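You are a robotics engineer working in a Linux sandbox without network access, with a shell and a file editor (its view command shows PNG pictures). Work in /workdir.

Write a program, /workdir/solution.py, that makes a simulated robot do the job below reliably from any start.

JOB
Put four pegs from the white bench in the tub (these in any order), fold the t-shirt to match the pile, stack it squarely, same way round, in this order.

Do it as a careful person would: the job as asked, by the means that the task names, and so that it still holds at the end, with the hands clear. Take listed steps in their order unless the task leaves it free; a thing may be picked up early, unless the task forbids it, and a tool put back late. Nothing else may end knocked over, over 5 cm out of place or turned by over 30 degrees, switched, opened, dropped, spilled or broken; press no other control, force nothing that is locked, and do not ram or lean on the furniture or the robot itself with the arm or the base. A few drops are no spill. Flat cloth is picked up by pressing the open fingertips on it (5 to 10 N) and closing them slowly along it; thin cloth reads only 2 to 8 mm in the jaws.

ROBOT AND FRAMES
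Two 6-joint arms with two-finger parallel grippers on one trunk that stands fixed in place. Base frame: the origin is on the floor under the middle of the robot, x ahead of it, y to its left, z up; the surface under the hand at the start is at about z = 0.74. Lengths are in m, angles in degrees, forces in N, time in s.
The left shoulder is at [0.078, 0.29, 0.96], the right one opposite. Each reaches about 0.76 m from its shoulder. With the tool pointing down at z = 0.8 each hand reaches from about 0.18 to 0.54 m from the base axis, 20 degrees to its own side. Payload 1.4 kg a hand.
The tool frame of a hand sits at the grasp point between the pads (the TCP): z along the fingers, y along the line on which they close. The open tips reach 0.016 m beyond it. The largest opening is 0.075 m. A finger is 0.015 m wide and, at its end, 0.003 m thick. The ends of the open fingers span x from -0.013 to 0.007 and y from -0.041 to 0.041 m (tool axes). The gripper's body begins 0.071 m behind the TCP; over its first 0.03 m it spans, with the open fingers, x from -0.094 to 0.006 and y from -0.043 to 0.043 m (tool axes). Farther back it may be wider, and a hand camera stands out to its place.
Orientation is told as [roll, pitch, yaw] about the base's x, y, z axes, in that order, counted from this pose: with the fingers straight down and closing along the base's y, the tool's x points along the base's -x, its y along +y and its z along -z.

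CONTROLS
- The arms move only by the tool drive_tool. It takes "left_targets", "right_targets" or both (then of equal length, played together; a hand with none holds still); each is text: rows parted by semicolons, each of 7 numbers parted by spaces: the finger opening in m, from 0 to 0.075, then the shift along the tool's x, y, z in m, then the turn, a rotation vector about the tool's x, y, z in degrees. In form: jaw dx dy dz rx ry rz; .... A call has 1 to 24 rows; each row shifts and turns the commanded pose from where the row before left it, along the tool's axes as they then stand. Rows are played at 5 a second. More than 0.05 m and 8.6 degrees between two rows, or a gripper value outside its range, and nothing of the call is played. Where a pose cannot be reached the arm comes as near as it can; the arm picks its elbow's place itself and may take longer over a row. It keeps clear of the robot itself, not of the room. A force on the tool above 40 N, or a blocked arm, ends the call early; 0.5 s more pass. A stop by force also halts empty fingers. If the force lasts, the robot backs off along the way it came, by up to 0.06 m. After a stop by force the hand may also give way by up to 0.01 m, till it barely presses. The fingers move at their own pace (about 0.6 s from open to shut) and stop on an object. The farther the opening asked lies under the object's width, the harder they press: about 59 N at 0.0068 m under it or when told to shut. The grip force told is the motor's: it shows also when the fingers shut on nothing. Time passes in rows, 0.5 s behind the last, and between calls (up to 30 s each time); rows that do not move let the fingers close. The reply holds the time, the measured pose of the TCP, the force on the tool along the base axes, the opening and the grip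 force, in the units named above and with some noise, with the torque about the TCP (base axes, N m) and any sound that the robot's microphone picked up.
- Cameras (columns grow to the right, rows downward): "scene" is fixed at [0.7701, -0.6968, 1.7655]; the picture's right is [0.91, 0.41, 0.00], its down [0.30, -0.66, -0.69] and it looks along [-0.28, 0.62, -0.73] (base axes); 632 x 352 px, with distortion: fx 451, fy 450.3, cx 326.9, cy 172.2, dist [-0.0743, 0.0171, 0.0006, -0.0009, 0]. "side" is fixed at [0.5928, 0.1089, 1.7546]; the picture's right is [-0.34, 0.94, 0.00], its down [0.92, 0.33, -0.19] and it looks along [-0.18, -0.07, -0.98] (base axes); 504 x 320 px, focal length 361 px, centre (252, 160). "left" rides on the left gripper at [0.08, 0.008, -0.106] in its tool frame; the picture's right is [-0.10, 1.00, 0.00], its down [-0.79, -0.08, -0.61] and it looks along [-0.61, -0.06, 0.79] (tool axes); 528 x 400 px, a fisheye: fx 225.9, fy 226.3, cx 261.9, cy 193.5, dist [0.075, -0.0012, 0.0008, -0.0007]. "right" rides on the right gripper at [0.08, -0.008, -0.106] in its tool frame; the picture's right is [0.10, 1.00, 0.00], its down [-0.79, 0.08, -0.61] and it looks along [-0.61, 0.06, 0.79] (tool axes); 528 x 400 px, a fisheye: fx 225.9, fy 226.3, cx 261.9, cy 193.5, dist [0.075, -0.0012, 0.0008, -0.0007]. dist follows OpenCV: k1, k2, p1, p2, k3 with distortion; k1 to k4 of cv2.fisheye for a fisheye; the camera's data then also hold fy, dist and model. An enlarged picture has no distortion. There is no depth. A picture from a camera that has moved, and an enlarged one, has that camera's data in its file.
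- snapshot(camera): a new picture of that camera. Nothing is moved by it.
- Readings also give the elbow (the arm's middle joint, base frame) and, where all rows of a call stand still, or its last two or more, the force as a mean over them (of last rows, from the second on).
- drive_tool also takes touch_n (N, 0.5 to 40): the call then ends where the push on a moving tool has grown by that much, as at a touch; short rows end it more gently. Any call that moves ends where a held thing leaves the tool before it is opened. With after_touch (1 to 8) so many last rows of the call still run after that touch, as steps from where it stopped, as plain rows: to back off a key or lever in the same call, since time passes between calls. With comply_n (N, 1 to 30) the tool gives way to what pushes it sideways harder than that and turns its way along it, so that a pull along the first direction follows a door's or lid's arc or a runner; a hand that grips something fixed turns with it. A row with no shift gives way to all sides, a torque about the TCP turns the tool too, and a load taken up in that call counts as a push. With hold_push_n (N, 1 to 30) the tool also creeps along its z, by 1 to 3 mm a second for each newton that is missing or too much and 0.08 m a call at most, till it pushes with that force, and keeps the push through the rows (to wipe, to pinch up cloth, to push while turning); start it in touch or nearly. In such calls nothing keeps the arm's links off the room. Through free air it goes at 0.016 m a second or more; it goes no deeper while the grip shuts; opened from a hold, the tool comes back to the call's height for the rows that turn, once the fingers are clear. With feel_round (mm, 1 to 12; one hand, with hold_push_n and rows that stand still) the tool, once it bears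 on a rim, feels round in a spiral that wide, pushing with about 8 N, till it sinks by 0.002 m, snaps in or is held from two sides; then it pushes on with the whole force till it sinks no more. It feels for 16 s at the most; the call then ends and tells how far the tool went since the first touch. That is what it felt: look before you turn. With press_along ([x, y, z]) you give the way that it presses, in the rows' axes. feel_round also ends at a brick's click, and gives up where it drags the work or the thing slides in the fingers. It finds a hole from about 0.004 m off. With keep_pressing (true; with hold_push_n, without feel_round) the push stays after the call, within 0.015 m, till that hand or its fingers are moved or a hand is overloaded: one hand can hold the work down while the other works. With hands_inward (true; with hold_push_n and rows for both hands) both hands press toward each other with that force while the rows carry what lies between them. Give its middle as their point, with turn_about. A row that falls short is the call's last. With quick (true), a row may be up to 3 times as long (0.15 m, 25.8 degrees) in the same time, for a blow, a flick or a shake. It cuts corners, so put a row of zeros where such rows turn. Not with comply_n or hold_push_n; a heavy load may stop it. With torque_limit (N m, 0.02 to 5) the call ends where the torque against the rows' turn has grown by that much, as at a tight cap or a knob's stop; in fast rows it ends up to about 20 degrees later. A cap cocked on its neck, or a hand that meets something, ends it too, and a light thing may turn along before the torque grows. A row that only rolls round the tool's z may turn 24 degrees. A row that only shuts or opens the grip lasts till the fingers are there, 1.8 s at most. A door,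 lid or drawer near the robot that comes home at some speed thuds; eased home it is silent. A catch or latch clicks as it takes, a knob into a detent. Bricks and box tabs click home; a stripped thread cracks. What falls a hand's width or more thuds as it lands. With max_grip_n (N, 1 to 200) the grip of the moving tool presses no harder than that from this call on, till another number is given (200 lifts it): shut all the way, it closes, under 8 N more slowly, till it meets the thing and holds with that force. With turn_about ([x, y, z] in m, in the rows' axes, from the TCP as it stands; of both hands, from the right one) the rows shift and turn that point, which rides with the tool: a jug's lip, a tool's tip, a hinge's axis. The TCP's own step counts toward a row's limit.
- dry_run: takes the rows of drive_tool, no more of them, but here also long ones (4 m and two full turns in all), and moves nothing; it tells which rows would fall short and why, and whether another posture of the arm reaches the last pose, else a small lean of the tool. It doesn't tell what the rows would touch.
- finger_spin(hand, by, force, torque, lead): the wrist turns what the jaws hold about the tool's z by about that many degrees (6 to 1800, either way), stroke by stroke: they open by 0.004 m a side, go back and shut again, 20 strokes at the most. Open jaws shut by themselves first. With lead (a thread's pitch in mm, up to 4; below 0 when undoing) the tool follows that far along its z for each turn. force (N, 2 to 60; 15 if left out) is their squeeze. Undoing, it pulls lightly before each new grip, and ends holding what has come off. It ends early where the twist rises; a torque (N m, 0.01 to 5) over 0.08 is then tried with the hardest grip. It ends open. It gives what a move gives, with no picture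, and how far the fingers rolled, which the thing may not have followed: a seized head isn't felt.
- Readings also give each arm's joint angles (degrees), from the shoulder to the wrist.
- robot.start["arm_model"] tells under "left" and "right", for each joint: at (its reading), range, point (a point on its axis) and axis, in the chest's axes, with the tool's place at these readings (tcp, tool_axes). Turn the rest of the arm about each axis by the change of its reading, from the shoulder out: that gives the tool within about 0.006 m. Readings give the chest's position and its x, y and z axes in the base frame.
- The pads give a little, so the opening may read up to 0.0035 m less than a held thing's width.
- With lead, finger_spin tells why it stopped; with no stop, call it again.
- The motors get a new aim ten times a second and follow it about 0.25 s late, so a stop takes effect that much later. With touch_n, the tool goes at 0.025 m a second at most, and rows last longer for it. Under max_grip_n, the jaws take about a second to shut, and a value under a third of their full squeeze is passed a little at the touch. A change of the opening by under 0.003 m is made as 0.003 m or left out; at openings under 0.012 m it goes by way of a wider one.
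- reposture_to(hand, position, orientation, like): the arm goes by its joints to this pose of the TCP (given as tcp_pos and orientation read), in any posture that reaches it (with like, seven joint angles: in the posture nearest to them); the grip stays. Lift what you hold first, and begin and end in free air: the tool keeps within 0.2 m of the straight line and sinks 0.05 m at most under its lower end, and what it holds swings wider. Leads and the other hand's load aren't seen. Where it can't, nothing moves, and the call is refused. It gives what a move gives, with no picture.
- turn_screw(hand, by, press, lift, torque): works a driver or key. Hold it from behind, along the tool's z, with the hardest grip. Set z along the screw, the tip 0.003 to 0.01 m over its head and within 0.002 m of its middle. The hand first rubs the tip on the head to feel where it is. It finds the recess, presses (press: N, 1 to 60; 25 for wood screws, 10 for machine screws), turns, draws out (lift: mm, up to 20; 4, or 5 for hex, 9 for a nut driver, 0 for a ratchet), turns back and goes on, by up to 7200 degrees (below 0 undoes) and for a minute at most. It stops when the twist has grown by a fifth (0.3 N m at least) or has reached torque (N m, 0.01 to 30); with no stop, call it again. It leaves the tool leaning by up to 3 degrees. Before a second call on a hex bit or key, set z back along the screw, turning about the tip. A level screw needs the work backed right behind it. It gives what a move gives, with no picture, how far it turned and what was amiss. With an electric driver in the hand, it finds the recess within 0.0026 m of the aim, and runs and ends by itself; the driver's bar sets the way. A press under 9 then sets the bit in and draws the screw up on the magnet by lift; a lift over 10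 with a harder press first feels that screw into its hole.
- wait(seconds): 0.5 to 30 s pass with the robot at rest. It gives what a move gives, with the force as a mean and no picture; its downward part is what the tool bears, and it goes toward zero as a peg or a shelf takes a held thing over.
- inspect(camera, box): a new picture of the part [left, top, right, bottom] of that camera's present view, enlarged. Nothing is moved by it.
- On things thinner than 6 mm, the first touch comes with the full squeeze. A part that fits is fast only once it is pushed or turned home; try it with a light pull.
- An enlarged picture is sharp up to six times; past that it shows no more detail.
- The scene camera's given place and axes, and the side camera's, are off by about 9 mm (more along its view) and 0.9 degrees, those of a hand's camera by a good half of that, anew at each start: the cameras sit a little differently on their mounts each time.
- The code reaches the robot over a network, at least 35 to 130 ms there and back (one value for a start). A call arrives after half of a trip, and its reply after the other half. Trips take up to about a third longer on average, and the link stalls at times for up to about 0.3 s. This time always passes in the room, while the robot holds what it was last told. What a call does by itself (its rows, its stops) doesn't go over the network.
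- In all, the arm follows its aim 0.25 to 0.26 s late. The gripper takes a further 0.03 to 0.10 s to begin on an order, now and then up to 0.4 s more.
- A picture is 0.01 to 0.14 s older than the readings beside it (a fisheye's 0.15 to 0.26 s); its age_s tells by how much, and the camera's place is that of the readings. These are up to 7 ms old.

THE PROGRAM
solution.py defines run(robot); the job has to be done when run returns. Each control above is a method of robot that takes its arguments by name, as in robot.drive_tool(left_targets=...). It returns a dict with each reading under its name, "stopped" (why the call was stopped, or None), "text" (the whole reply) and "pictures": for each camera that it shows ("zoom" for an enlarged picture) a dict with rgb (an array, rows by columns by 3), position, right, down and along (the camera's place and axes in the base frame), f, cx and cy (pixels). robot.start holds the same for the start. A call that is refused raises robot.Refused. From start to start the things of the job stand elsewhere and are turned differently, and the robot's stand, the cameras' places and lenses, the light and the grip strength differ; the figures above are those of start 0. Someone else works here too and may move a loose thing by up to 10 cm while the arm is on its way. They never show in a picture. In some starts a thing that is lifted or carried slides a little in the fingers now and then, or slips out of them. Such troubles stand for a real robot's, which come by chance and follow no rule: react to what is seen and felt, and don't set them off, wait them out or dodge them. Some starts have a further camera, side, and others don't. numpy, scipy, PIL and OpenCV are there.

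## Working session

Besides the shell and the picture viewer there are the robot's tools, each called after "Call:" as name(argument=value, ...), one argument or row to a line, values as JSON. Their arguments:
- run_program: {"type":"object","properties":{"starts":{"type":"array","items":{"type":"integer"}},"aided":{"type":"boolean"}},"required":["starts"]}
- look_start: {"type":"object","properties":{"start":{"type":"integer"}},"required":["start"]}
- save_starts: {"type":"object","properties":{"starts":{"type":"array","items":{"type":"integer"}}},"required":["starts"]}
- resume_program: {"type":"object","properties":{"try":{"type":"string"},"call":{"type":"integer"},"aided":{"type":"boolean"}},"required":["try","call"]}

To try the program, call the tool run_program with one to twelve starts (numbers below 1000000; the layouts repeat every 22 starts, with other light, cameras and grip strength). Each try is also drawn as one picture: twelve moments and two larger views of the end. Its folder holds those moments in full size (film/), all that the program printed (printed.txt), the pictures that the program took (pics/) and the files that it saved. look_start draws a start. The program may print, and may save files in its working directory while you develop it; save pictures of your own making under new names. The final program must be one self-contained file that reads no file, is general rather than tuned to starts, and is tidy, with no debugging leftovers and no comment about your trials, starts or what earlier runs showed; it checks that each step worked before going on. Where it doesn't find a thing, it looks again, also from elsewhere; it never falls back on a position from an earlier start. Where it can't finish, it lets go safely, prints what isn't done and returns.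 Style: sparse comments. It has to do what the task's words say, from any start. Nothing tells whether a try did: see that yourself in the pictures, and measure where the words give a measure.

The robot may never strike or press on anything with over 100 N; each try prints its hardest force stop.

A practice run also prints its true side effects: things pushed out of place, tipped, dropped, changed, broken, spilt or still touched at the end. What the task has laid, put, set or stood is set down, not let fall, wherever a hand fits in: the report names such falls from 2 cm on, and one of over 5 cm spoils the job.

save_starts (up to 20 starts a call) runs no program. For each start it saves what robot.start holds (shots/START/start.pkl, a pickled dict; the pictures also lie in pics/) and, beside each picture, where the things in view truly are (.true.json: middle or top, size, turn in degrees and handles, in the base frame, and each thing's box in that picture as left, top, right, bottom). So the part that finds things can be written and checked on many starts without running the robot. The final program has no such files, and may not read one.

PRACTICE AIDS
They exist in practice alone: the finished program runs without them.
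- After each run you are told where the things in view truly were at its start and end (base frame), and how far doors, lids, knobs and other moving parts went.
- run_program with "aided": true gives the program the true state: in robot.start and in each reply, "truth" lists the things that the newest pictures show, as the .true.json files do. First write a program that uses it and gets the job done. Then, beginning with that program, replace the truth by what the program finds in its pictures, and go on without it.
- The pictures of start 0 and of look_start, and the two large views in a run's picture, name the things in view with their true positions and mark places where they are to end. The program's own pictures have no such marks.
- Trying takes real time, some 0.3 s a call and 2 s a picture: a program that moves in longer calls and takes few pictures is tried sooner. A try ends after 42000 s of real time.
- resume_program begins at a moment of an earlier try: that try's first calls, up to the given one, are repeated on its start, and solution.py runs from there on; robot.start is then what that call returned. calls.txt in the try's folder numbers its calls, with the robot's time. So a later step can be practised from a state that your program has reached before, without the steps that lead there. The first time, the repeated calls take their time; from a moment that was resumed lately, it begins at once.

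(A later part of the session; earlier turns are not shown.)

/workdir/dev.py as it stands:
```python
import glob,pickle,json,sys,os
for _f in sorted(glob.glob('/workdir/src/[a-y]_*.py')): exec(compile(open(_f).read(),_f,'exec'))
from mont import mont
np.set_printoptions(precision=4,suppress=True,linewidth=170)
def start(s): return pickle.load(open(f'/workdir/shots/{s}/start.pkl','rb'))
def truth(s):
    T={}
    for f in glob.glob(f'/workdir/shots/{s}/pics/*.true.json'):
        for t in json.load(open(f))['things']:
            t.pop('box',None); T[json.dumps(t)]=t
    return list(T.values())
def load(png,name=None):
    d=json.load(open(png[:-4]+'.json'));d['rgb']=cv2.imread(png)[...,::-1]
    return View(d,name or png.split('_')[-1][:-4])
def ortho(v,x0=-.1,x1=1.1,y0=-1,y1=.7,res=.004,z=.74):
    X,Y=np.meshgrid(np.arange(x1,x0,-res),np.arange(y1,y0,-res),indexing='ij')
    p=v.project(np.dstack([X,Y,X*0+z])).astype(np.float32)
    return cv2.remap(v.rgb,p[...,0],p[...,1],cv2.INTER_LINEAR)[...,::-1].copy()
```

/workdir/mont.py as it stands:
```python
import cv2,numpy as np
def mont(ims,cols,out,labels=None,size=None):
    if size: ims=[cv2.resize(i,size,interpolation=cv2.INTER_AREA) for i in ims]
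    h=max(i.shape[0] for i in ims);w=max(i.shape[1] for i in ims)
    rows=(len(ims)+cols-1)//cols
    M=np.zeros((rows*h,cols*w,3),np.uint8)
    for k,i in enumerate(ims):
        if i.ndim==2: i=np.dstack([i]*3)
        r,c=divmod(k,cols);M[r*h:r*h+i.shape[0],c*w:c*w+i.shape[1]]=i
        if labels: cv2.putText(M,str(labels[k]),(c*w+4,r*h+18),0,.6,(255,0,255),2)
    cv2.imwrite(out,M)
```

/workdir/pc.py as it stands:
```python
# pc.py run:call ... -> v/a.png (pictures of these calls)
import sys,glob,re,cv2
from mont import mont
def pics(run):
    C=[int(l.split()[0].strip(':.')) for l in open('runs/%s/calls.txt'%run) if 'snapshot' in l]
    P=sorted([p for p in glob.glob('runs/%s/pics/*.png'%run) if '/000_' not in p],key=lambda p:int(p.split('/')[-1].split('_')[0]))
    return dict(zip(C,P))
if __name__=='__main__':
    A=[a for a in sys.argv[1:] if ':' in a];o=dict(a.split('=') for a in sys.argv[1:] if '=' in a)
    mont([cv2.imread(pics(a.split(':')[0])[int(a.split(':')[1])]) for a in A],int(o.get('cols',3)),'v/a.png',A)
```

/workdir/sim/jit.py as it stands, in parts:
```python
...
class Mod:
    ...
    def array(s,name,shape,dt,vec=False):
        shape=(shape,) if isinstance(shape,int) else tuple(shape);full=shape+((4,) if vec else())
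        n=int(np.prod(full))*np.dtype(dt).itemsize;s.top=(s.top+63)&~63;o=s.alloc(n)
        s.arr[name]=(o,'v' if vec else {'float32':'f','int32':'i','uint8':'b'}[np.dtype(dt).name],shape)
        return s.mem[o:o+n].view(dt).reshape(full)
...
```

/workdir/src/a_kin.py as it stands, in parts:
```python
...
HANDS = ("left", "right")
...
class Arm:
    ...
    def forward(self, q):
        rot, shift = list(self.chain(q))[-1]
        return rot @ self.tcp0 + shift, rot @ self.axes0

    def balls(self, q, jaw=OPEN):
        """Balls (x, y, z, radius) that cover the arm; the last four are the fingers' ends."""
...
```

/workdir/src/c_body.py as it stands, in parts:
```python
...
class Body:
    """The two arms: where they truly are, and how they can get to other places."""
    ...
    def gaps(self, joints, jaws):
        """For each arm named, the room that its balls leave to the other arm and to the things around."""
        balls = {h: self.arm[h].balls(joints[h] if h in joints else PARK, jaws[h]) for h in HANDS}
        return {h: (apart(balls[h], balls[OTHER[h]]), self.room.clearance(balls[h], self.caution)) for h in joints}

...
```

Call:
run_program(
  starts=[35,40,25,36,43,29,27,26,37,42,88,31],
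)

```text
start 35: the program ran to its end; ended at 226 s after 202 calls; force stops 0; side effects: none; picture: runs/024_start35/film.png
truly, at the start (base frame, m): peg middle [0.217, -0.088, 0.748], turned -52.0 degrees; peg tub top [0.477, 0.257, 0.744], turned 16.0 degrees; peg middle [0.431, 0.082, 0.748], turned -149.0 degrees; peg middle [0.177, 0.208, 0.748], turned 81.0 degrees; peg middle [0.694, 0.365, 0.748], turned 64.0 degrees; teal t-shirt middle [0.424, -0.174, 0.77], its own corners (two of the hem, then the upper outer ends) [[0.347, -0.154, 0.742], [0.413, -0.203, 0.745], [0.412, -0.26, 0.741], [0.369, -0.085, 0.741]], the middle of its top edge [0.523, -0.2, 0.749], 18% lying open; tub middle [0.477, 0.257, 0.765], turned 16.0 degrees
truly, at the end (base frame, m): peg middle [0.479, 0.259, 0.751], turned 20.0 degrees; peg tub top [0.478, 0.259, 0.744], turned 17.0 degrees; peg middle [0.475, 0.279, 0.752], turned -159.0 degrees; peg middle [0.478, 0.239, 0.752], turned 12.0 degrees; peg middle [0.177, 0.208, 0.748], turned 81.0 degrees; teal t-shirt middle [0.424, -0.174, 0.77], its own corners (two of the hem, then the upper outer ends) [[0.347, -0.154, 0.742], [0.413, -0.203, 0.745], [0.412, -0.26, 0.741], [0.369, -0.085, 0.741]], the middle of its top edge [0.523, -0.2, 0.749], 18% lying open
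Not done: only 3 pegs are known to be in the tub; the t-shirt is not folded; the t-shirt does not lie squarely on the pile. Last trouble: a movement was stopped (stopped in row 8 (left hand): the arm was blocked (arm near the robot's body); the commanded pose is now the measured one).

start 40: the program ran to its end; ended at 149 s after 143 calls; force stops 0; side effects: none; picture: runs/024_start40/film.png
truly, at the start (base frame, m): peg middle [0.225, -0.057, 0.748], turned -178.0 degrees; peg tub top [0.689, 0.124, 0.744], turned 4.0 degrees; peg middle [0.766, 0.264, 0.748], turned 48.0 degrees; peg middle [0.361, -0.018, 0.748], turned -85.0 degrees; peg middle [0.226, 0.306, 0.748], turned 168.0 degrees; teal t-shirt middle [0.349, -0.214, 0.77], its own corners (two of the hem, then the upper outer ends) [[0.269, -0.225, 0.742], [0.349, -0.245, 0.745], [0.37, -0.298, 0.741], [0.264, -0.153, 0.741]], the middle of its top edge [0.45, -0.199, 0.749], 18% lying open; folded teal t-shirt middle [0.396, -0.473, 0.771], turned -74.0 degrees; folded teal t-shirt middle [0.398, -0.474, 0.75], turned -77.0 degrees
truly, at the end (base frame, m): peg middle [0.225, -0.057, 0.748], turned -178.0 degrees; peg tub top [0.689, 0.124, 0.744], turned 4.0 degrees; peg middle [0.766, 0.264, 0.748], turned 48.0 degrees; peg middle [0.361, -0.018, 0.748], turned -85.0 degrees; peg middle [0.226, 0.306, 0.748], turned 168.0 degrees; teal t-shirt middle [0.349, -0.214, 0.77], its own corners (two of the hem, then the upper outer ends) [[0.269, -0.225, 0.742], [0.349, -0.245, 0.745], [0.37, -0.298, 0.741], [0.264, -0.153, 0.741]], the middle of its top edge [0.45, -0.199, 0.749], 18% lying open
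Not done: only 0 pegs are known to be in the tub; the t-shirt is not folded; the t-shirt does not lie squarely on the pile. Last trouble: it did not come out right.

start 25: the program ran to its end; ended at 160 s after 215 calls; force stops 0; side effects: none; picture: runs/024_start25/film.png
truly, at the start (base frame, m): peg middle [0.561, 0.082, 0.748], turned 129.0 degrees; peg tub top [0.774, -0.106, 0.744], turned 17.0 degrees; peg middle [0.483, 0.081, 0.748], turned -40.0 degrees; peg middle [0.381, 0.128, 0.748], turned 63.0 degrees; peg middle [0.675, 0.327, 0.748], turned 180.0 degrees; teal t-shirt middle [0.343, -0.147, 0.77], its own corners (two of the hem, then the upper outer ends) [[0.269, -0.118, 0.742], [0.329, -0.175, 0.745], [0.321, -0.231, 0.741], [0.299, -0.052, 0.741]], the middle of its top edge [0.439, -0.184, 0.749], 18% lying open; folded teal t-shirt middle [0.095, -0.298, 0.771], turned -140.0 degrees; folded teal t-shirt middle [0.084, -0.305, 0.75], turned -143.0 degrees
truly, at the end (base frame, m): peg middle [0.561, 0.082, 0.748], turned 129.0 degrees; peg tub top [0.774, -0.106, 0.744], turned 17.0 degrees; peg middle [0.483, 0.081, 0.748], turned -40.0 degrees; peg middle [0.381, 0.128, 0.748], turned 63.0 degrees; peg middle [0.675, 0.327, 0.748], turned 180.0 degrees; teal t-shirt middle [0.343, -0.147, 0.77], its own corners (two of the hem, then the upper outer ends) [[0.269, -0.118, 0.742], [0.329, -0.175, 0.745], [0.321, -0.231, 0.741], [0.299, -0.052, 0.741]], the middle of its top edge [0.439, -0.184, 0.749], 18% lying open
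Not done: only 0 pegs are known to be in the tub; the t-shirt is not folded; the t-shirt does not lie squarely on the pile. Last trouble: the tub cannot be reached.

start 36: the program ran to its end; ended at 182 s after 130 calls; force stops 0; side effects: none; picture: runs/024_start36/film.png
truly, at the start (base frame, m): peg middle [0.448, 0.075, 0.748], turned 168.0 degrees; peg tub top [0.644, -0.01, 0.744], turned 59.0 degrees; peg middle [0.385, 0.321, 0.748], turned 37.0 degrees; peg middle [0.732, 0.386, 0.748], turned 105.0 degrees; peg middle [0.264, 0.263, 0.748], turned 12.0 degrees; teal t-shirt middle [0.352, -0.22, 0.77], its own corners (two of the hem, then the upper outer ends) [[0.271, -0.214, 0.742], [0.346, -0.25, 0.745], [0.356, -0.306, 0.741], [0.28, -0.142, 0.741]], the middle of its top edge [0.453, -0.225, 0.749], 18% lying open
truly, at the end (base frame, m): peg middle [0.633, 0.009, 0.752], turned -124.0 degrees; peg tub top [0.636, -0.003, 0.744], turned 58.0 degrees; peg middle [0.655, -0.009, 0.752], turned -121.0 degrees; peg middle [0.629, 0.001, 0.768], turned 54.0 degrees; peg middle [0.657, -0.014, 0.768], turned 52.0 degrees; teal t-shirt middle [0.352, -0.22, 0.77], its own corners (two of the hem, then the upper outer ends) [[0.271, -0.214, 0.742], [0.346, -0.25, 0.745], [0.356, -0.306, 0.741], [0.28, -0.142, 0.741]], the middle of its top edge [0.453, -0.225, 0.749], 18% lying open
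Not done: the t-shirt is not folded; the t-shirt does not lie squarely on the pile. Last trouble: it did not come out right.

start 43: the program ran to its end; ended at 163 s after 124 calls; force stops 0; side effects: none; picture: runs/024_start43/film.png
truly, at the start (base frame, m): peg middle [0.557, 0.308, 0.748], turned -175.0 degrees; peg tub top [0.771, 0.447, 0.744], turned -123.0 degrees; peg middle [0.257, 0.503, 0.748], turned 94.0 degrees; peg middle [0.478, 0.225, 0.748], turned 136.0 degrees; peg middle [0.456, 0.541, 0.748], turned 41.0 degrees; teal t-shirt middle [0.417, 0.088, 0.77], its own corners (two of the hem, then the upper outer ends) [[0.337, 0.097, 0.742], [0.409, 0.058, 0.745], [0.416, 0.001, 0.741], [0.35, 0.169, 0.741]], the middle of its top edge [0.518, 0.077, 0.749], 18% lying open
truly, at the end (base frame, m): peg middle [0.748, 0.446, 0.752], turned 53.0 degrees; peg tub top [0.762, 0.444, 0.744], turned -120.0 degrees; peg middle [0.774, 0.437, 0.752], turned 58.0 degrees; peg middle [0.745, 0.448, 0.768], turned 64.0 degrees; peg middle [0.775, 0.432, 0.768], turned 63.0 degrees; teal t-shirt middle [0.417, 0.088, 0.77], its own corners (two of the hem, then the upper outer ends) [[0.337, 0.097, 0.742], [0.409, 0.058, 0.745], [0.416, 0.001, 0.741], [0.35, 0.169, 0.741]], the middle of its top edge [0.518, 0.077, 0.749], 18% lying open
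Not done: the t-shirt is not folded; the t-shirt does not lie squarely on the pile. Last trouble: a movement was stopped (stopped in row 11 (left hand): the arm was blocked; the commanded pose is now the measured one).

start 29: the program ran to its end; ended at 171 s after 117 calls; force stops 0; side effects: none; picture: runs/024_start29/film.png
truly, at the start (base frame, m): peg middle [0.218, 0.11, 0.748], turned -68.0 degrees; peg tub top [0.673, 0.189, 0.744], turned -60.0 degrees; peg middle [0.217, -0.155, 0.748], turned 90.0 degrees; peg middle [0.301, 0.161, 0.748], turned 115.0 degrees; peg middle [0.296, -0.003, 0.748], turned -146.0 degrees; teal t-shirt middle [0.432, -0.172, 0.77], its own corners (two of the hem, then the upper outer ends) [[0.353, -0.185, 0.742], [0.433, -0.203, 0.745], [0.456, -0.255, 0.741], [0.345, -0.113, 0.741]], the middle of its top edge [0.532, -0.155, 0.749], 18% lying open
truly, at the end (base frame, m): peg middle [0.687, 0.208, 0.752], turned 116.0 degrees; peg tub top [0.67, 0.192, 0.744], turned -62.0 degrees; peg middle [0.659, 0.187, 0.752], turned 120.0 degrees; peg middle [0.686, 0.202, 0.768], turned 114.0 degrees; peg middle [0.665, 0.18, 0.768], turned 121.0 degrees; teal t-shirt middle [0.432, -0.172, 0.77], its own corners (two of the hem, then the upper outer ends) [[0.353, -0.185, 0.742], [0.433, -0.203, 0.745], [0.456, -0.255, 0.741], [0.345, -0.113, 0.741]], the middle of its top edge [0.532, -0.155, 0.749], 18% lying open
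Not done: the t-shirt is not folded; the t-shirt does not lie squarely on the pile. Last trouble: it did not come out right.

start 27: the program ran to its end; ended at 210 s after 155 calls; force stops 0; side effects: none; picture: runs/024_start27/film.png
truly, at the start (base frame, m): peg middle [0.22, 0.295, 0.748], turned 170.0 degrees; peg tub top [0.354, 0.179, 0.744], turned 111.0 degrees; peg middle [0.492, 0.023, 0.748], turned 175.0 degrees; peg middle [0.627, 0.074, 0.748], turned -61.0 degrees; peg middle [0.709, -0.144, 0.748], turned -122.0 degrees; teal t-shirt middle [0.353, -0.231, 0.77], its own corners (two of the hem, then the upper outer ends) [[0.272, -0.234, 0.742], [0.35, -0.262, 0.745], [0.365, -0.317, 0.741], [0.274, -0.162, 0.741]], the middle of its top edge [0.454, -0.227, 0.749], 17% lying open; tub middle [0.354, 0.179, 0.765], turned 111.0 degrees
truly, at the end (base frame, m): peg middle [0.374, 0.177, 0.768], turned 103.0 degrees; peg tub top [0.358, 0.175, 0.744], turned 110.0 degrees; peg middle [0.367, 0.192, 0.752], turned -66.0 degrees; peg middle [0.346, 0.164, 0.768], turned 109.0 degrees; peg middle [0.348, 0.168, 0.752], turned 113.0 degrees; teal t-shirt middle [0.353, -0.231, 0.77], its own corners (two of the hem, then the upper outer ends) [[0.272, -0.234, 0.742], [0.35, -0.262, 0.745], [0.365, -0.317, 0.741], [0.274, -0.162, 0.741]], the middle of its top edge [0.454, -0.227, 0.749], 17% lying open
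Not done: the t-shirt is not folded; the t-shirt does not lie squarely on the pile. Last trouble: it did not come out right.

start 26: the program ran to its end; ended at 188 s after 132 calls; force stops 0; side effects: none; picture: runs/024_start26/film.png
truly, at the start (base frame, m): peg middle [0.682, -0.046, 0.748], turned -120.0 degrees; peg tub top [0.334, 0.187, 0.744], turned -70.0 degrees; peg middle [0.67, 0.292, 0.748], turned -97.0 degrees; peg middle [0.503, 0.284, 0.748], turned 172.0 degrees; peg middle [0.327, 0.325, 0.748], turned 85.0 degrees; teal t-shirt middle [0.495, -0.218, 0.77], its own corners (two of the hem, then the upper outer ends) [[0.416, -0.205, 0.742], [0.487, -0.248, 0.745], [0.491, -0.304, 0.741], [0.432, -0.134, 0.741]], the middle of its top edge [0.596, -0.234, 0.749], 18% lying open; tub middle [0.334, 0.187, 0.765], turned -70.0 degrees
truly, at the end (base frame, m): peg middle [0.323, 0.186, 0.752], turned 110.0 degrees; peg tub top [0.334, 0.19, 0.744], turned -70.0 degrees; peg middle [0.35, 0.192, 0.752], turned 110.0 degrees; peg middle [0.319, 0.189, 0.768], turned -71.0 degrees; peg middle [0.35, 0.203, 0.768], turned -68.0 degrees; teal t-shirt middle [0.495, -0.218, 0.77], its own corners (two of the hem, then the upper outer ends) [[0.416, -0.205, 0.742], [0.487, -0.248, 0.745], [0.491, -0.304, 0.741], [0.432, -0.134, 0.741]], the middle of its top edge [0.596, -0.234, 0.749], 18% lying open
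Not done: the t-shirt is not folded; the t-shirt does not lie squarely on the pile. Last trouble: it did not come out right.

start 37: the program ran to its end; ended at 163 s after 119 calls; force stops 0; side effects: none; picture: runs/024_start37/film.png
truly, at the start (base frame, m): peg middle [0.565, 0.294, 0.748], turned 170.0 degrees; peg tub top [0.761, 0.068, 0.744], turned -17.0 degrees; peg middle [0.361, 0.047, 0.748], turned 40.0 degrees; peg middle [0.551, 0.066, 0.748], turned 102.0 degrees; peg middle [0.455, 0.336, 0.748], turned 171.0 degrees; teal t-shirt middle [0.501, -0.102, 0.77], its own corners (two of the hem, then the upper outer ends) [[0.428, -0.136, 0.742], [0.511, -0.132, 0.745], [0.546, -0.176, 0.741], [0.402, -0.069, 0.741]], the middle of its top edge [0.593, -0.059, 0.749], 18% lying open
truly, at the end (base frame, m): peg middle [0.75, 0.094, 0.752], turned 153.0 degrees; peg tub top [0.744, 0.082, 0.744], turned -25.0 degrees; peg middle [0.732, 0.053, 0.752], turned 157.0 degrees; peg middle [0.75, 0.099, 0.768], turned 152.0 degrees; peg middle [0.739, 0.072, 0.752], turned 157.0 degrees; teal t-shirt middle [0.501, -0.102, 0.77], its own corners (two of the hem, then the upper outer ends) [[0.428, -0.136, 0.742], [0.511, -0.132, 0.745], [0.546, -0.176, 0.741], [0.402, -0.069, 0.741]], the middle of its top edge [0.593, -0.059, 0.749], 18% lying open
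Not done: the t-shirt is not folded; the t-shirt does not lie squarely on the pile. Last trouble: it did not come out right.

start 42: the program ran to its end; ended at 197 s after 141 calls; force stops 0; side effects: none; picture: runs/024_start42/film.png
truly, at the start (base frame, m): peg middle [0.286, -0.035, 0.748], turned -14.0 degrees; peg tub top [0.733, 0.008, 0.744], turned -92.0 degrees; peg middle [0.536, 0.352, 0.748], turned 126.0 degrees; peg middle [0.661, 0.174, 0.748], turned -14.0 degrees; peg middle [0.337, 0.288, 0.748], turned -132.0 degrees; teal t-shirt middle [0.441, -0.168, 0.77], its own corners (two of the hem, then the upper outer ends) [[0.36, -0.163, 0.742], [0.435, -0.198, 0.745], [0.446, -0.254, 0.741], [0.369, -0.091, 0.741]], the middle of its top edge [0.542, -0.172, 0.749], 18% lying open
truly, at the end (base frame, m): peg middle [0.714, 0.01, 0.752], turned 93.0 degrees; peg tub top [0.731, 0.008, 0.744], turned -90.0 degrees; peg middle [0.737, 0.012, 0.752], turned -88.0 degrees; peg middle [0.716, 0.011, 0.768], turned -89.0 degrees; peg middle [0.758, 0.001, 0.751], turned 91.0 degrees; teal t-shirt middle [0.441, -0.168, 0.77], its own corners (two of the hem, then the upper outer ends) [[0.36, -0.163, 0.742], [0.435, -0.198, 0.745], [0.446, -0.254, 0.741], [0.369, -0.091, 0.741]], the middle of its top edge [0.542, -0.172, 0.749], 18% lying open
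Not done: the t-shirt is not folded; the t-shirt does not lie squarely on the pile. Last trouble: it did not come out right.

start 88: the program ran to its end; ended at 184 s after 132 calls; force stops 0; side effects: none; picture: runs/024_start88/film.png
truly, at the start (base frame, m): peg middle [0.587, 0.206, 0.748], turned 98.0 degrees; peg tub top [0.368, 0.313, 0.744], turned 165.0 degrees; peg middle [0.347, -0.192, 0.748], turned -151.0 degrees; peg middle [0.732, 0.042, 0.748], turned -71.0 degrees; peg middle [0.486, 0.067, 0.748], turned -86.0 degrees; teal t-shirt middle [0.564, -0.202, 0.77], its own corners (two of the hem, then the upper outer ends) [[0.483, -0.195, 0.742], [0.557, -0.232, 0.745], [0.566, -0.288, 0.741], [0.494, -0.123, 0.741]], the middle of its top edge [0.665, -0.209, 0.749], 18% lying open; tub middle [0.368, 0.313, 0.765], turned 165.0 degrees
truly, at the end (base frame, m): peg middle [0.367, 0.334, 0.752], turned -14.0 degrees; peg tub top [0.366, 0.316, 0.744], turned 164.0 degrees; peg middle [0.37, 0.33, 0.768], turned -24.0 degrees; peg middle [0.363, 0.302, 0.752], turned -18.0 degrees; peg middle [0.357, 0.304, 0.768], turned -22.0 degrees; teal t-shirt middle [0.564, -0.202, 0.77], its own corners (two of the hem, then the upper outer ends) [[0.483, -0.195, 0.742], [0.557, -0.232, 0.745], [0.566, -0.288, 0.741], [0.494, -0.123, 0.741]], the middle of its top edge [0.665, -0.209, 0.749], 18% lying open
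Not done: the t-shirt is not folded; the t-shirt does not lie squarely on the pile. Last trouble: it did not come out right.

start 31: the program ran to its end; ended at 161 s after 116 calls; force stops 0; side effects: none; picture: runs/024_start31/film.png
truly, at the start (base frame, m): peg middle [0.319, 0.027, 0.748], turned -26.0 degrees; peg tub top [0.686, -0.059, 0.744], turned -85.0 degrees; peg middle [0.398, 0.214, 0.748], turned -154.0 degrees; peg middle [0.445, 0.13, 0.748], turned -151.0 degrees; peg middle [0.576, 0.186, 0.748], turned -78.0 degrees; teal t-shirt middle [0.46, -0.12, 0.77], its own corners (two of the hem, then the upper outer ends) [[0.383, -0.142, 0.742], [0.465, -0.15, 0.745], [0.493, -0.2, 0.741], [0.367, -0.071, 0.741]], the middle of its top edge [0.558, -0.091, 0.749], 17% lying open
truly, at the end (base frame, m): peg middle [0.698, -0.05, 0.752], turned 89.0 degrees; peg tub top [0.686, -0.052, 0.744], turned -87.0 degrees; peg middle [0.669, -0.045, 0.752], turned -92.0 degrees; peg middle [0.698, -0.05, 0.768], turned 90.0 degrees; peg middle [0.667, -0.055, 0.768], turned 101.0 degrees; teal t-shirt middle [0.46, -0.12, 0.77], its own corners (two of the hem, then the upper outer ends) [[0.383, -0.142, 0.742], [0.465, -0.15, 0.745], [0.493, -0.2, 0.741], [0.367, -0.071, 0.741]], the middle of its top edge [0.558, -0.091, 0.749], 17% lying open
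Not done: the t-shirt is not folded; the t-shirt does not lie squarely on the pile. Last trouble: the fingers missed the peg.
```

```bash
cd /workdir; cat tmp/si.txt; echo; grep -v STEP runs/024_start40/log.txt | cut -c1-200 | head -12; echo; grep -E "FAIL|  >|hook|swing" runs/024_start{35,43,31,36,27}/log.txt | cut -c10-210 | head -30; echo; grep -h " peg \(left\|right\)" runs/024_*/log.txt | cut -c1-100 | awk '{k=$6 $7; if(k==p){print q; print $0}; p=k; q=$0}'; grep -c "peg .*\[\]$" runs/024_*/log.txt | tr '\n' ' '
```

```text
5:0 t=294/404 pegs 0 tub 0.000 0 pile 0.000 [] 0 []
11:1 t=339/100 pegs 0 tub 0.000 0 pile 0.188 [] 23 ['the fingers did not get hold of the clot', 'the hands cannot reach the cloth there']
1:2 t=241/110 pegs 0 tub 0.000 0 pile 0.000 [] 0 []
9:3 t=240/172 pegs 0 tub 0.000 0 pile 0.000 [] 0 []

[0 0s 0] variant {'steps': 0}
[5 2s 12] seen [['pile', array([ 0.396, -0.466]), 14]] 0.7579
[5 2s 12] pegs [[array([0.775, 0.268]), 49], [array([ 0.374, -0.016]), 96], [array([0.23 , 0.342]), 169]]
[34 37s 125] seen [['pile', array([ 0.394, -0.466]), 14]] 0.7488
[34 37s 128] bias [array([ 1.442, -0.367, -0.233, -2.49 , -0.413, -0.887]), array([-2.254,  1.241, -0.893,  2.714,  0.084, -2.092])]
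[34 37s 128] edge [ 0.152 -0.005] -2.0 116
[34 37s 129] seen [['pile', array([ 0.377, -0.49 ]), 15]] 0.8516
[54 59s 204] seen [['pile', array([ 0.373, -0.491]), 14]] 0.8554
[59 63s 221] seen [['pile', array([ 0.378, -0.489]), 14]] 0.8507
[79 82s 287] seen [['pile', array([ 0.373, -0.491]), 14]] 0.8552
[100 103s 360] seen [['pile', array([ 0.373, -0.491]), 14]] 0.858
[121 124s 429] seen [['pile', array([ 0.373, -0.491]), 14]] 0.8547

start35/log.txt:[105 133s 482]   > stopped in row 8 (left hand): the arm was blocked (arm near the robot's body); the commanded pose is now the measured one
start35/log.txt:[105 133s 482] FAIL a movement was stopped (stopped in row 8 (left hand): the arm was blocked (arm near the robot's body); the commanded pose is now the measured one)
start35/log.txt:[111 138s 499]   > stopped in row 8 (left hand): the arm was blocked (arm near the robot's body); the commanded pose is now the measured one
start35/log.txt:[111 138s 499] FAIL a movement was stopped (stopped in row 8 (left hand): the arm was blocked (arm near the robot's body); the commanded pose is now the measured one)
start35/log.txt:[117 142s 519]   > stopped in row 7 (left hand): the arm was blocked (arm near the robot's body); the commanded pose is now the measured one
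start35/log.txt:[117 142s 519] FAIL a movement was stopped (stopped in row 7 (left hand): the arm was blocked (arm near the robot's body); the commanded pose is now the measured one)
start35/log.txt:[123 147s 537]   > stopped in row 8 (left hand): the arm was blocked (arm near the robot's body); the commanded pose is now the measured one
start35/log.txt:[123 147s 537] FAIL a movement was stopped (stopped in row 8 (left hand): the arm was blocked (arm near the robot's body); the commanded pose is now the measured one)
start35/log.txt:[129 152s 556]   > stopped in row 8 (left hand): the arm was blocked (arm near the robot's body); the commanded pose is now the measured one
start35/log.txt:[129 152s 556] FAIL a movement was stopped (stopped in row 8 (left hand): the arm was blocked (arm near the robot's body); the commanded pose is now the measured one)
start35/log.txt:[135 157s 576]   > stopped in row 8 (left hand): the arm was blocked (arm near the robot's body); the commanded pose is now the measured one
start35/log.txt:[135 157s 576] FAIL a movement was stopped (stopped in row 8 (left hand): the arm was blocked (arm near the robot's body); the commanded pose is now the measured one)
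start35/log.txt:[141 162s 595]   > stopped in row 7 (left hand): the arm was blocked (arm near the robot's body); the commanded pose is now the measured one
start35/log.txt:[141 162s 595] FAIL a movement was stopped (stopped in row 7 (left hand): the arm was blocked (arm near the robot's body); the commanded pose is now the measured one)
start35/log.txt:[147 167s 612]   > stopped in row 7 (left hand): the arm was blocked (arm near the robot's body); the commanded pose is now the measured one
start35/log.txt:[147 167s 612] FAIL a movement was stopped (stopped in row 7 (left hand): the arm was blocked (arm near the robot's body); the commanded pose is now the measured one)
start35/log.txt:[153 172s 630]   > stopped in row 8 (left hand): the arm was blocked (arm near the robot's body); the commanded pose is now the measured one
start35/log.txt:[153 172s 630] FAIL a movement was stopped (stopped in row 8 (left hand): the arm was blocked (arm near the robot's body); the commanded pose is now the measured one)
start35/log.txt:[159 177s 646]   > stopped in row 8 (left hand): the arm was blocked (arm near the robot's body); the commanded pose is now the measured one
start35/log.txt:[159 177s 646] FAIL a movement was stopped (stopped in row 8 (left hand): the arm was blocked (arm near the robot's body); the commanded pose is now the measured one)
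start35/log.txt:[165 182s 663]   > stopped in row 8 (right hand): the arm was blocked (arm near the robot's body); the commanded pose is now the measured one
start35/log.txt:[165 182s 663] FAIL a movement was stopped (stopped in row 8 (right hand): the arm was blocked (arm near the robot's body); the commanded pose is now the measured one)
start35/log.txt:[171 187s 680]   > stopped in row 9 (right hand): the arm was blocked (arm near the robot's body); the commanded pose is now the measured one
start35/log.txt:[171 187s 680] FAIL a movement was stopped (stopped in row 9 (right hand): the arm was blocked (arm near the robot's body); the commanded pose is now the measured one)
start35/log.txt:[177 192s 697]   > stopped in row 8 (left hand): the arm was blocked (arm near the robot's body); the commanded pose is now the measured one
start35/log.txt:[177 192s 697] FAIL a movement was stopped (stopped in row 8 (left hand): the arm was blocked (arm near the robot's body); the commanded pose is now the measured one)
start43/log.txt:[40 44s 155] FAIL the tub has moved
start43/log.txt:[46 51s 178]   > stopped in row 11 (left hand): the arm was blocked; the commanded pose is now the measured one
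start43/log.txt:[46 51s 178] FAIL a movement was stopped (stopped in row 11 (left hand): the arm was blocked; the commanded pose is now the measured one)
start31/log.txt:[88 118s 400] FAIL the fingers missed the peg

[86 120s 394] peg left [0.484 0.114] [array([-0.005, -0.008])]
[88 121s 398] peg left [0.484 0.114] [array([-0.005, -0.008])]
[100 139s 452] peg left [0.375 0.047] [array([-0.001, -0.013])]
[102 140s 457] peg left [0.375 0.047] [array([-0.001, -0.013])]
[61 67s 235] peg left [0.214 0.3  ] [array([-0.01 , -0.001])]
[63 68s 240] peg left [0.214 0.3  ] [array([-0.01 , -0.001])]
[74 87s 303] peg left [0.628 0.087] [array([ 0.006, -0.009])]
[76 88s 307] peg left [0.628 0.087] [array([ 0.006, -0.009])]
[88 106s 371] peg right [ 0.711 -0.132] [array([ 0.006, -0.011])]
[90 108s 375] peg right [ 0.711 -0.132] [array([ 0.006, -0.009])]
[40 44s 159] peg left [0.695 0.367] [array([0.007, 0.012])]
[42 46s 163] peg left [0.695 0.367] [array([0.007, 0.012])]
[65 80s 292] peg left [ 0.218 -0.083] [array([ 0.003, -0.012])]
[67 81s 296] peg left [ 0.218 -0.083] [array([ 0.003, -0.012])]
[78 98s 366] peg left [0.438 0.1  ] [array([0.011, 0.001])]
[80 100s 370] peg left [0.438 0.1  ] [array([0.011, 0.001])]
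[92 116s 429] peg left [0.335 0.141] [array([0.01 , 0.007])]
[94 117s 433] peg left [0.335 0.141] [array([0.01 , 0.007])]
[74 99s 350] peg left [0.39  0.311] [array([0.007, 0.005])]
[76 100s 355] peg left [0.39  0.311] [array([0.007, 0.006])]
[95 128s 445] peg left [0.66  0.358] [array([0.005, 0.009])]
[97 130s 449] peg left [0.66  0.358] [array([0.005, 0.009])]
[108 148s 512] peg left [0.449 0.112] [array([0.  , 0.01])]
[110 149s 515] peg left [0.449 0.112] [array([0.   , 0.011])]
[63 81s 298] peg left [0.35  0.038] [array([0.011, 0.006])]
[65 82s 304] peg left [0.35  0.038] [array([0.012, 0.006])]
[74 98s 338] peg left [0.532 0.344] [array([0.001, 0.01 ])]
[76 99s 341] peg left [0.532 0.344] [array([0.001, 0.009])]
[88 116s 402] peg left [0.654 0.167] [array([0.007, 0.004])]
[90 117s 407] peg left [0.654 0.167] [array([0.007, 0.004])]
[74 94s 343] peg left [0.27  0.494] [array([0.   , 0.009])]
[76 95s 348] peg left [0.27  0.494] [array([0.005, 0.005])]
[88 112s 409] peg left [0.572 0.299] [array([-0.014, -0.002])]
[90 113s 414] peg left [0.572 0.299] [array([ 0.001, -0.001])]
[90 113s 414] peg left [0.572 0.299] [array([ 0.001, -0.001])]
[92 114s 418] peg left [0.572 0.299] [array([ 0.001, -0.001])]
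[52 64s 216] peg left [ 0.351 -0.189] [array([-0.006, -0.005])]
[54 65s 221] peg left [ 0.351 -0.189] [array([-0.006, -0.005])]
[65 85s 288] peg left [0.578 0.213] [array([0.026, 0.016])]
[67 86s 292] peg left [0.578 0.213] [array([0.004, 0.008])]
[67 86s 292] peg left [0.578 0.213] [array([0.004, 0.008])]
[69 88s 297] peg left [0.578 0.213] [array([0.004, 0.008])]
[100 136s 455] peg left [0.657 0.06 ] [array([ 0.007, -0.007])]
[102 137s 460] peg left [0.657 0.06 ] [array([ 0.007, -0.007])]
runs/024_start25/log.txt:0 runs/024_start26/log.txt:0 runs/024_start27/log.txt:0 runs/024_start29/log.txt:0 runs/024_start31/log.txt:0 runs/024_start35/log.txt:0 runs/024_start36/log.txt:0 runs/024_start37/log.txt:0 runs/024_start40/log.txt:0 runs/024_start42/log.txt:0 runs/024_start43/log.txt:0 runs/024_start88/log.txt:0 
```

```bash
cd /workdir; python3 pc.py 024_start40:2 024_start40:3 024_start40:4 024_start40:5 cols=2
```

```text
(no output)
```

View /workdir/v/a.png

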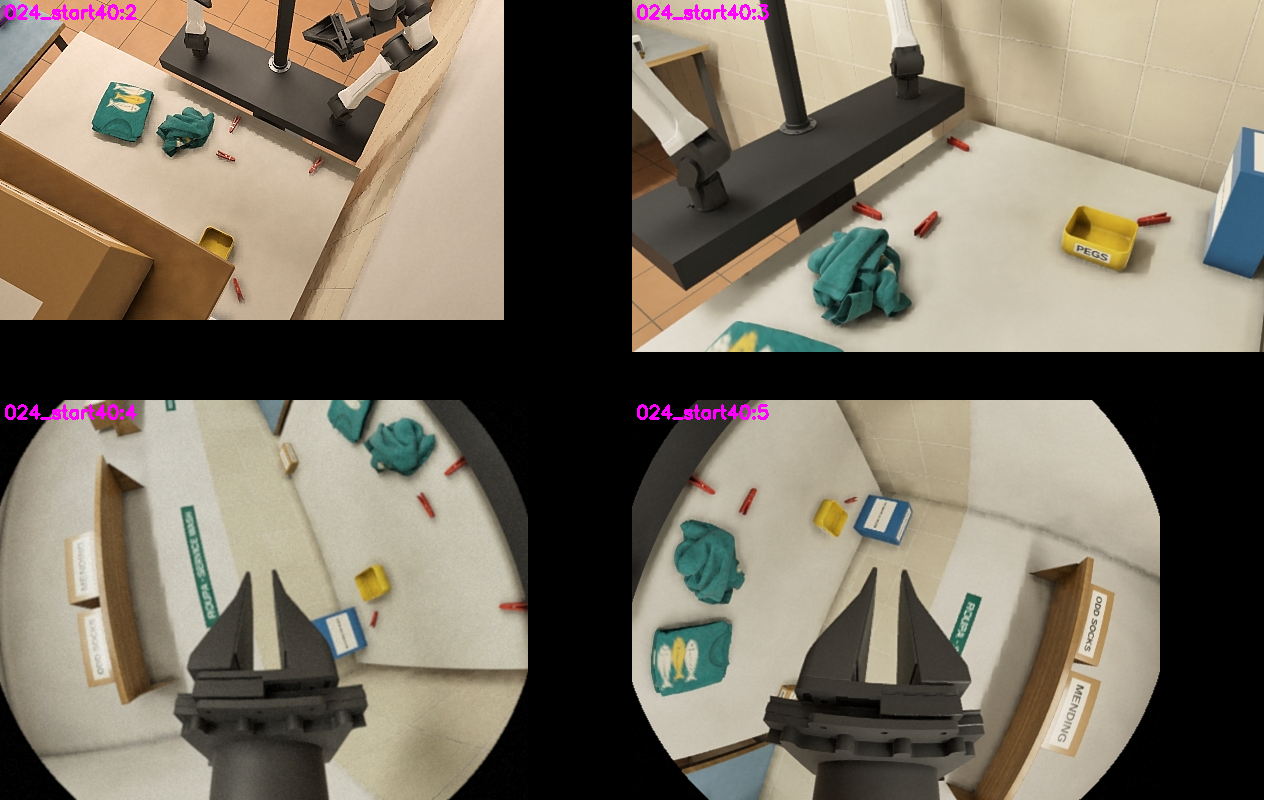

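```bash
cd /workdir; grep -E "cut|hook|peg (left|right)|pegs" runs/024_start35/log.txt | sed -n '14,24p' | cut -c1-620;  grep -E "cut" runs/024_start35/log.txt | grep right | head -1| cut -c1-620; grep -E "cut|tub plan" runs/024_start43/log.txt | head -3| cut -c1-800; ls runs/024_start35/film; python3 -c "
import cv2,glob
from mont import mont
F=sorted(glob.glob('runs/024_start35/film/*.png'));mont([cv2.imread(f) for f in F[6:12]],3,'v/a.png',size=(480,360))"
```

```text
[92 116s 429] peg left [0.335 0.141] [array([0.01 , 0.007])]
[94 117s 433] peg left [0.335 0.141] [array([0.01 , 0.007])]
[104 130s 476] pegs [[array([0.176, 0.21 ]), 77]]
[105 133s 482] cut [['left', array([  9.185,   0.526, 130.526,  62.558,  78.137,  70.991]), array([-0.061, -0.476,  0.832, -1.316,  0.5  ,  0.933]), 11, [[24.0, -28.3, 73.2, 80.7, 70.8, 81.6], [20.7, -22.0, 85.4, 76.8, 72.1, 79.1], [17.2, -15.4, 98.1, 72.8, 73.4, 76.6], [13.5, -8.5, 111.5, 68.5, 74.9, 74.0], [9.6, -1.3, 125.5, 64.1, 76.4, 71.2], [7.1, 3.5, 134.9, 61.1, 77.4, 69.3], [6.0, 5.4, 138.5, 59.9, 77.8, 68.6], [6.0, 5.4, 138.5, 59.9, 77.8, 68.6], [6.0, 5.4, 138.5, 59.9, 77.8, 68.6], [6.0, 5.4, 138.5, 59.9, 77.8, 68.6], [6.0, 5.4, 138.5, 59.9, 77.8, 68.6]]]]
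[110 135s 493] pegs [[array([0.176, 0.21 ]), 77]]
[111 138s 499] cut [['left', array([  8.07 ,   1.514, 131.579,  62.458,  76.86 ,  70.036]), array([-0.061, -0.476,  0.832, -1.316,  0.5  ,  0.933]), 11, [[24.0, -28.3, 73.1, 80.7, 70.7, 81.5], [20.6, -21.9, 85.3, 76.9, 72.0, 79.1], [17.1, -15.3, 98.0, 72.9, 73.4, 76.5], [13.4, -8.3, 111.4, 68.6, 74.8, 73.7], [9.6, -1.0, 125.4, 64.2, 76.3, 70.9], [7.0, 3.9, 134.8, 61.2, 77.3, 69.0], [6.0, 5.8, 138.4, 60.1, 77.7, 68.2], [6.0, 5.8, 138.4, 60.1, 77.7, 68.2], [6.0, 5.8, 138.4, 60.1, 77.7, 68.2], [6.0, 5.8, 138.4, 60.1, 77.7, 68.2], [6.0, 5.8, 138.4, 60.1, 77.7, 68.2]]]]
[116 140s 511] pegs [[array([0.176, 0.21 ]), 77]]
[117 142s 519] cut [['left', array([  8.164,   0.906, 128.35 ,  63.484,  77.401,  69.147]), array([-0.061, -0.476,  0.832, -1.316,  0.5  ,  0.933]), 11, [[24.0, -28.3, 73.1, 80.7, 70.7, 81.5], [20.6, -21.8, 85.3, 76.9, 72.0, 78.9], [17.0, -15.1, 97.9, 72.9, 73.3, 76.1], [13.3, -8.1, 111.2, 68.7, 74.6, 73.3], [9.3, -0.7, 125.2, 64.3, 76.1, 70.3], [6.7, 4.3, 134.6, 61.3, 77.0, 68.2], [5.7, 6.2, 138.3, 60.1, 77.4, 67.4], [5.7, 6.2, 138.3, 60.1, 77.4, 67.4], [5.7, 6.2, 138.3, 60.1, 77.4, 67.4], [5.7, 6.2, 138.3, 60.1, 77.4, 67.4], [5.7, 6.2, 138.3, 60.1, 77.4, 67.4]]]]
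[122 144s 530] pegs [[array([0.175, 0.209]), 77]]
[123 147s 537] cut [['left', array([  8.127,   2.364, 130.757,  62.31 ,  77.147,  69.496]), array([-0.061, -0.476,  0.832, -1.316,  0.5  ,  0.933]), 11, [[24.0, -28.3, 73.1, 80.7, 70.7, 81.6], [20.7, -21.9, 85.3, 76.9, 72.0, 79.1], [17.2, -15.2, 98.0, 72.9, 73.3, 76.5], [13.6, -8.3, 111.3, 68.6, 74.7, 73.8], [9.7, -0.9, 125.3, 64.2, 76.2, 71.0], [7.2, 4.0, 134.7, 61.2, 77.2, 69.1], [6.2, 5.9, 138.4, 60.1, 77.5, 68.3], [6.2, 5.9, 138.4, 60.1, 77.5, 68.3], [6.2, 5.9, 138.4, 60.1, 77.5, 68.3], [6.2, 5.9, 138.4, 60.1, 77.5, 68.3], [6.2, 5.9, 138.4, 60.1, 77.5, 68.3]]]]
[128 149s 549] pegs [[array([0.175, 0.209]), 77]]
[165 182s 663] cut [['right', array([63.992, 52.209, 46.917, 58.339, 59.928, -3.386]), array([-0.36 ,  0.364, -0.399,  0.057, -1.027, -0.482]), 12, [[30.2, -22.4, 63.4, 80.5, 68.9, 73.4], [37.2, -6.8, 59.2, 76.3, 67.0, 57.5], [44.0, 8.8, 55.1, 72.2, 65.1, 41.7], [50.8, 24.1, 51.0, 68.1, 63.2, 26.2], [57.1, 38.5, 47.1, 64.2, 61.5, 11.6], [63.1, 52.0, 43.5, 60.7, 59.9, -2.1], [66.8, 60.4, 41.3, 58.4, 58.8, -10.6], [68.2, 63.6, 40.4, 57.6, 58.4, -13.8], [68.2, 63.6, 40.4, 57.6, 58.4, -13.8], [68.2, 63.6, 40.4, 57.6, 58.4, -13.8], [68.2, 63.6, 40.4, 57.6, 58.4, -13.8], [68.2, 63.6, 40.4, 57.6, 58.4, -13.8]]]]
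[38 38s 146] tub plan 18.5017 [0.43 0.38] 90.0 [ 0.719 -0.433 -0.543]
[45 46s 168] tub plan 21.057 [0.37 0.32] 90.0 [ 0.73  -0.386 -0.564]
[46 51s 178] cut [['left', array([-14.043,  70.72 ,  32.499,  29.865,  60.078, -30.797]), array([-0.023,  0.107, -0.084, -4.067, -1.755,  2.906]), 11, [[22.2, -22.2, 63.4, 77.5, 69.0, 72.0], [16.0, -7.0, 59.2, 69.0, 67.3, 54.7], [10.2, 7.0, 55.4, 61.1, 65.7, 38.7], [4.8, 20.3, 51.7, 53.7, 64.2, 23.6], [-0.3, 33.0, 48.3, 46.6, 62.7, 9.2], [-5.4, 45.4, 44.9, 39.7, 61.3, -4.8], [-10.3, 57.6, 41.5, 32.8, 59.9, -18.7], [-13.6, 65.5, 39.4, 28.4, 59.0, -27.7], [-14.8, 68.6, 38.5, 26.7, 58.7, -31.2], [-14.8, 68.6, 38.5, 26.7, 58.7, -31.2], [-14.8, 68.6, 38.5, 26.7, 58.7, -31.2]]]]
00_0s.png
01_22s.png
02_38s.png
03_59s.png
04_85s.png
05_110s.png
06_128s.png
07_145s.png
08_164s.png
09_184s.png
10_206s.png
11_226s.png
```

Call:
save_starts(
  starts=[4000,4001,4002,4003,4004,4005,4006,4008,4009,4010,4011,4012,4013,4014,4015,4016,4017,4018,4019,4020],
)

```text
shots/4000: start.pkl, pics/000_scene.true.json, pics/000_right.true.json, pics/000_left.true.json, pics/000_side.true.json
shots/4001: start.pkl, pics/000_scene.true.json, pics/000_right.true.json, pics/000_left.true.json, pics/000_side.true.json
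shots/4002: start.pkl, pics/000_scene.true.json, pics/000_right.true.json, pics/000_left.true.json, pics/000_side.true.json
shots/4003: start.pkl, pics/000_scene.true.json, pics/000_right.true.json, pics/000_left.true.json, pics/000_side.true.json
shots/4004: start.pkl, pics/000_scene.true.json, pics/000_right.true.json, pics/000_left.true.json, pics/000_side.true.json
shots/4005: start.pkl, pics/000_scene.true.json, pics/000_right.true.json, pics/000_left.true.json, pics/000_side.true.json
shots/4006: start.pkl, pics/000_scene.true.json, pics/000_right.true.json, pics/000_left.true.json, pics/000_side.true.json
shots/4008: start.pkl, pics/000_scene.true.json, pics/000_right.true.json, pics/000_left.true.json, pics/000_side.true.json
shots/4009: start.pkl, pics/000_scene.true.json, pics/000_right.true.json, pics/000_left.true.json, pics/000_side.true.json
shots/4010: start.pkl, pics/000_scene.true.json, pics/000_right.true.json, pics/000_left.true.json, pics/000_side.true.json
shots/4011: start.pkl, pics/000_scene.true.json, pics/000_right.true.json, pics/000_left.true.json, pics/000_side.true.json
shots/4012: start.pkl, pics/000_scene.true.json, pics/000_right.true.json, pics/000_left.true.json, pics/000_side.true.json
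shots/4013: start.pkl, pics/000_scene.true.json, pics/000_right.true.json, pics/000_left.true.json, pics/000_side.true.json
shots/4014: start.pkl, pics/000_scene.true.json, pics/000_right.true.json, pics/000_left.true.json, pics/000_side.true.json
shots/4015: start.pkl, pics/000_scene.true.json, pics/000_right.true.json, pics/000_left.true.json, pics/000_side.true.json
shots/4016: start.pkl, pics/000_scene.true.json, pics/000_right.true.json, pics/000_left.true.json, pics/000_side.true.json
shots/4017: start.pkl, pics/000_scene.true.json, pics/000_right.true.json, pics/000_left.true.json, pics/000_side.true.json
shots/4018: start.pkl, pics/000_scene.true.json, pics/000_right.true.json, pics/000_left.true.json, pics/000_side.true.json
shots/4019: start.pkl, pics/000_scene.true.json, pics/000_right.true.json, pics/000_left.true.json, pics/000_side.true.json
shots/4020: start.pkl, pics/000_scene.true.json, pics/000_right.true.json, pics/000_left.true.json, pics/000_side.true.json
```

```bash
cd /workdir; cat > tmp/p6.py <<'E'
exec(open('dev.py').read())
class R:pass
for s,h,q,bias in((13,'left',[8.07,1.514,131.579,62.458,76.86,70.036],[-0.061,-0.476,0.832,-1.316,0.5,0.933]),(13,'left',[6.0, 5.8, 138.4, 60.1, 77.7, 68.2],[-0.061,-0.476,0.832,-1.316,0.5,0.933]),(13,'right',[63.992,52.209,46.917,58.339,59.928,-3.386],[-0.36,0.364,-0.399,0.057,-1.027,-0.482]),(13,'right',[68.2, 63.6, 40.4, 57.6, 58.4, -13.8],[-0.36,0.364,-0.399,0.057,-1.027,-0.482]),(21,'left',[-14.043,70.72,32.499,29.865,60.078,-30.797],[-0.023,0.107,-0.084,-4.067,-1.755,2.906])):
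    r=R();r.start=start(s);b=Body(r);b.arm[h].bias=np.array(bias);q=np.array(q)
    o,a=b.gaps({h:q},dict.fromkeys(HANDS,.045))[h];B=b.arm[h].balls(q,.045)
    print(h,b.arm[h].forward(q)[0],b.arm[h].forward(q)[1][:,2],'other',o.min().round(3),'room',a.argmin(),a.min().round(3),B[a.argmin()],b.arm[h].range[2])
ims=[cv2.imread(f'shots/{s}/pics/000_side.png') for s in sorted(os.listdir('shots'),key=int)]
mont(ims,8,'v/a.png',sorted(os.listdir('shots'),key=int),size=(200,128))
E
python3 - < tmp/p6.py; grep -h "was blocked" runs/0{16,17,20,24}_*/log.txt | grep "  >" | grep -v "robot's body" | cut -c1-110
```

```text
left [0.2204 0.1998 0.8829] [-0.2739 -0.1824 -0.9443] other 0.342 room 21 0.032 [0.1996 0.212  0.8813 0.011 ] [  2. 175.]
left [0.1822 0.2127 0.8547] [-0.4069 -0.1632 -0.8988] other 0.344 room 21 -0.007 [0.1613 0.2249 0.8564 0.011 ] [  2. 175.]
right [0.218  0.2066 0.9229] [-0.3173  0.5231 -0.791 ] other 0.129 room 21 0.043 [0.1968 0.2152 0.9308 0.011 ] [  2. 175.]
right [0.1885 0.2291 0.8529] [-0.3993  0.4493 -0.7992] other 0.095 room 21 -0.002 [0.1656 0.2325 0.8601 0.011 ] [  2. 175.]
left [0.7296 0.3958 0.8762] [ 0.7688 -0.3487 -0.5361] other 0.501 room 10 -0.025 [0.6632 0.4511 1.0551 0.044 ] [  2. 175.]
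[46 51s 178]   > stopped in row 11 (left hand): the arm was blocked; the commanded pose is now the measured on
```

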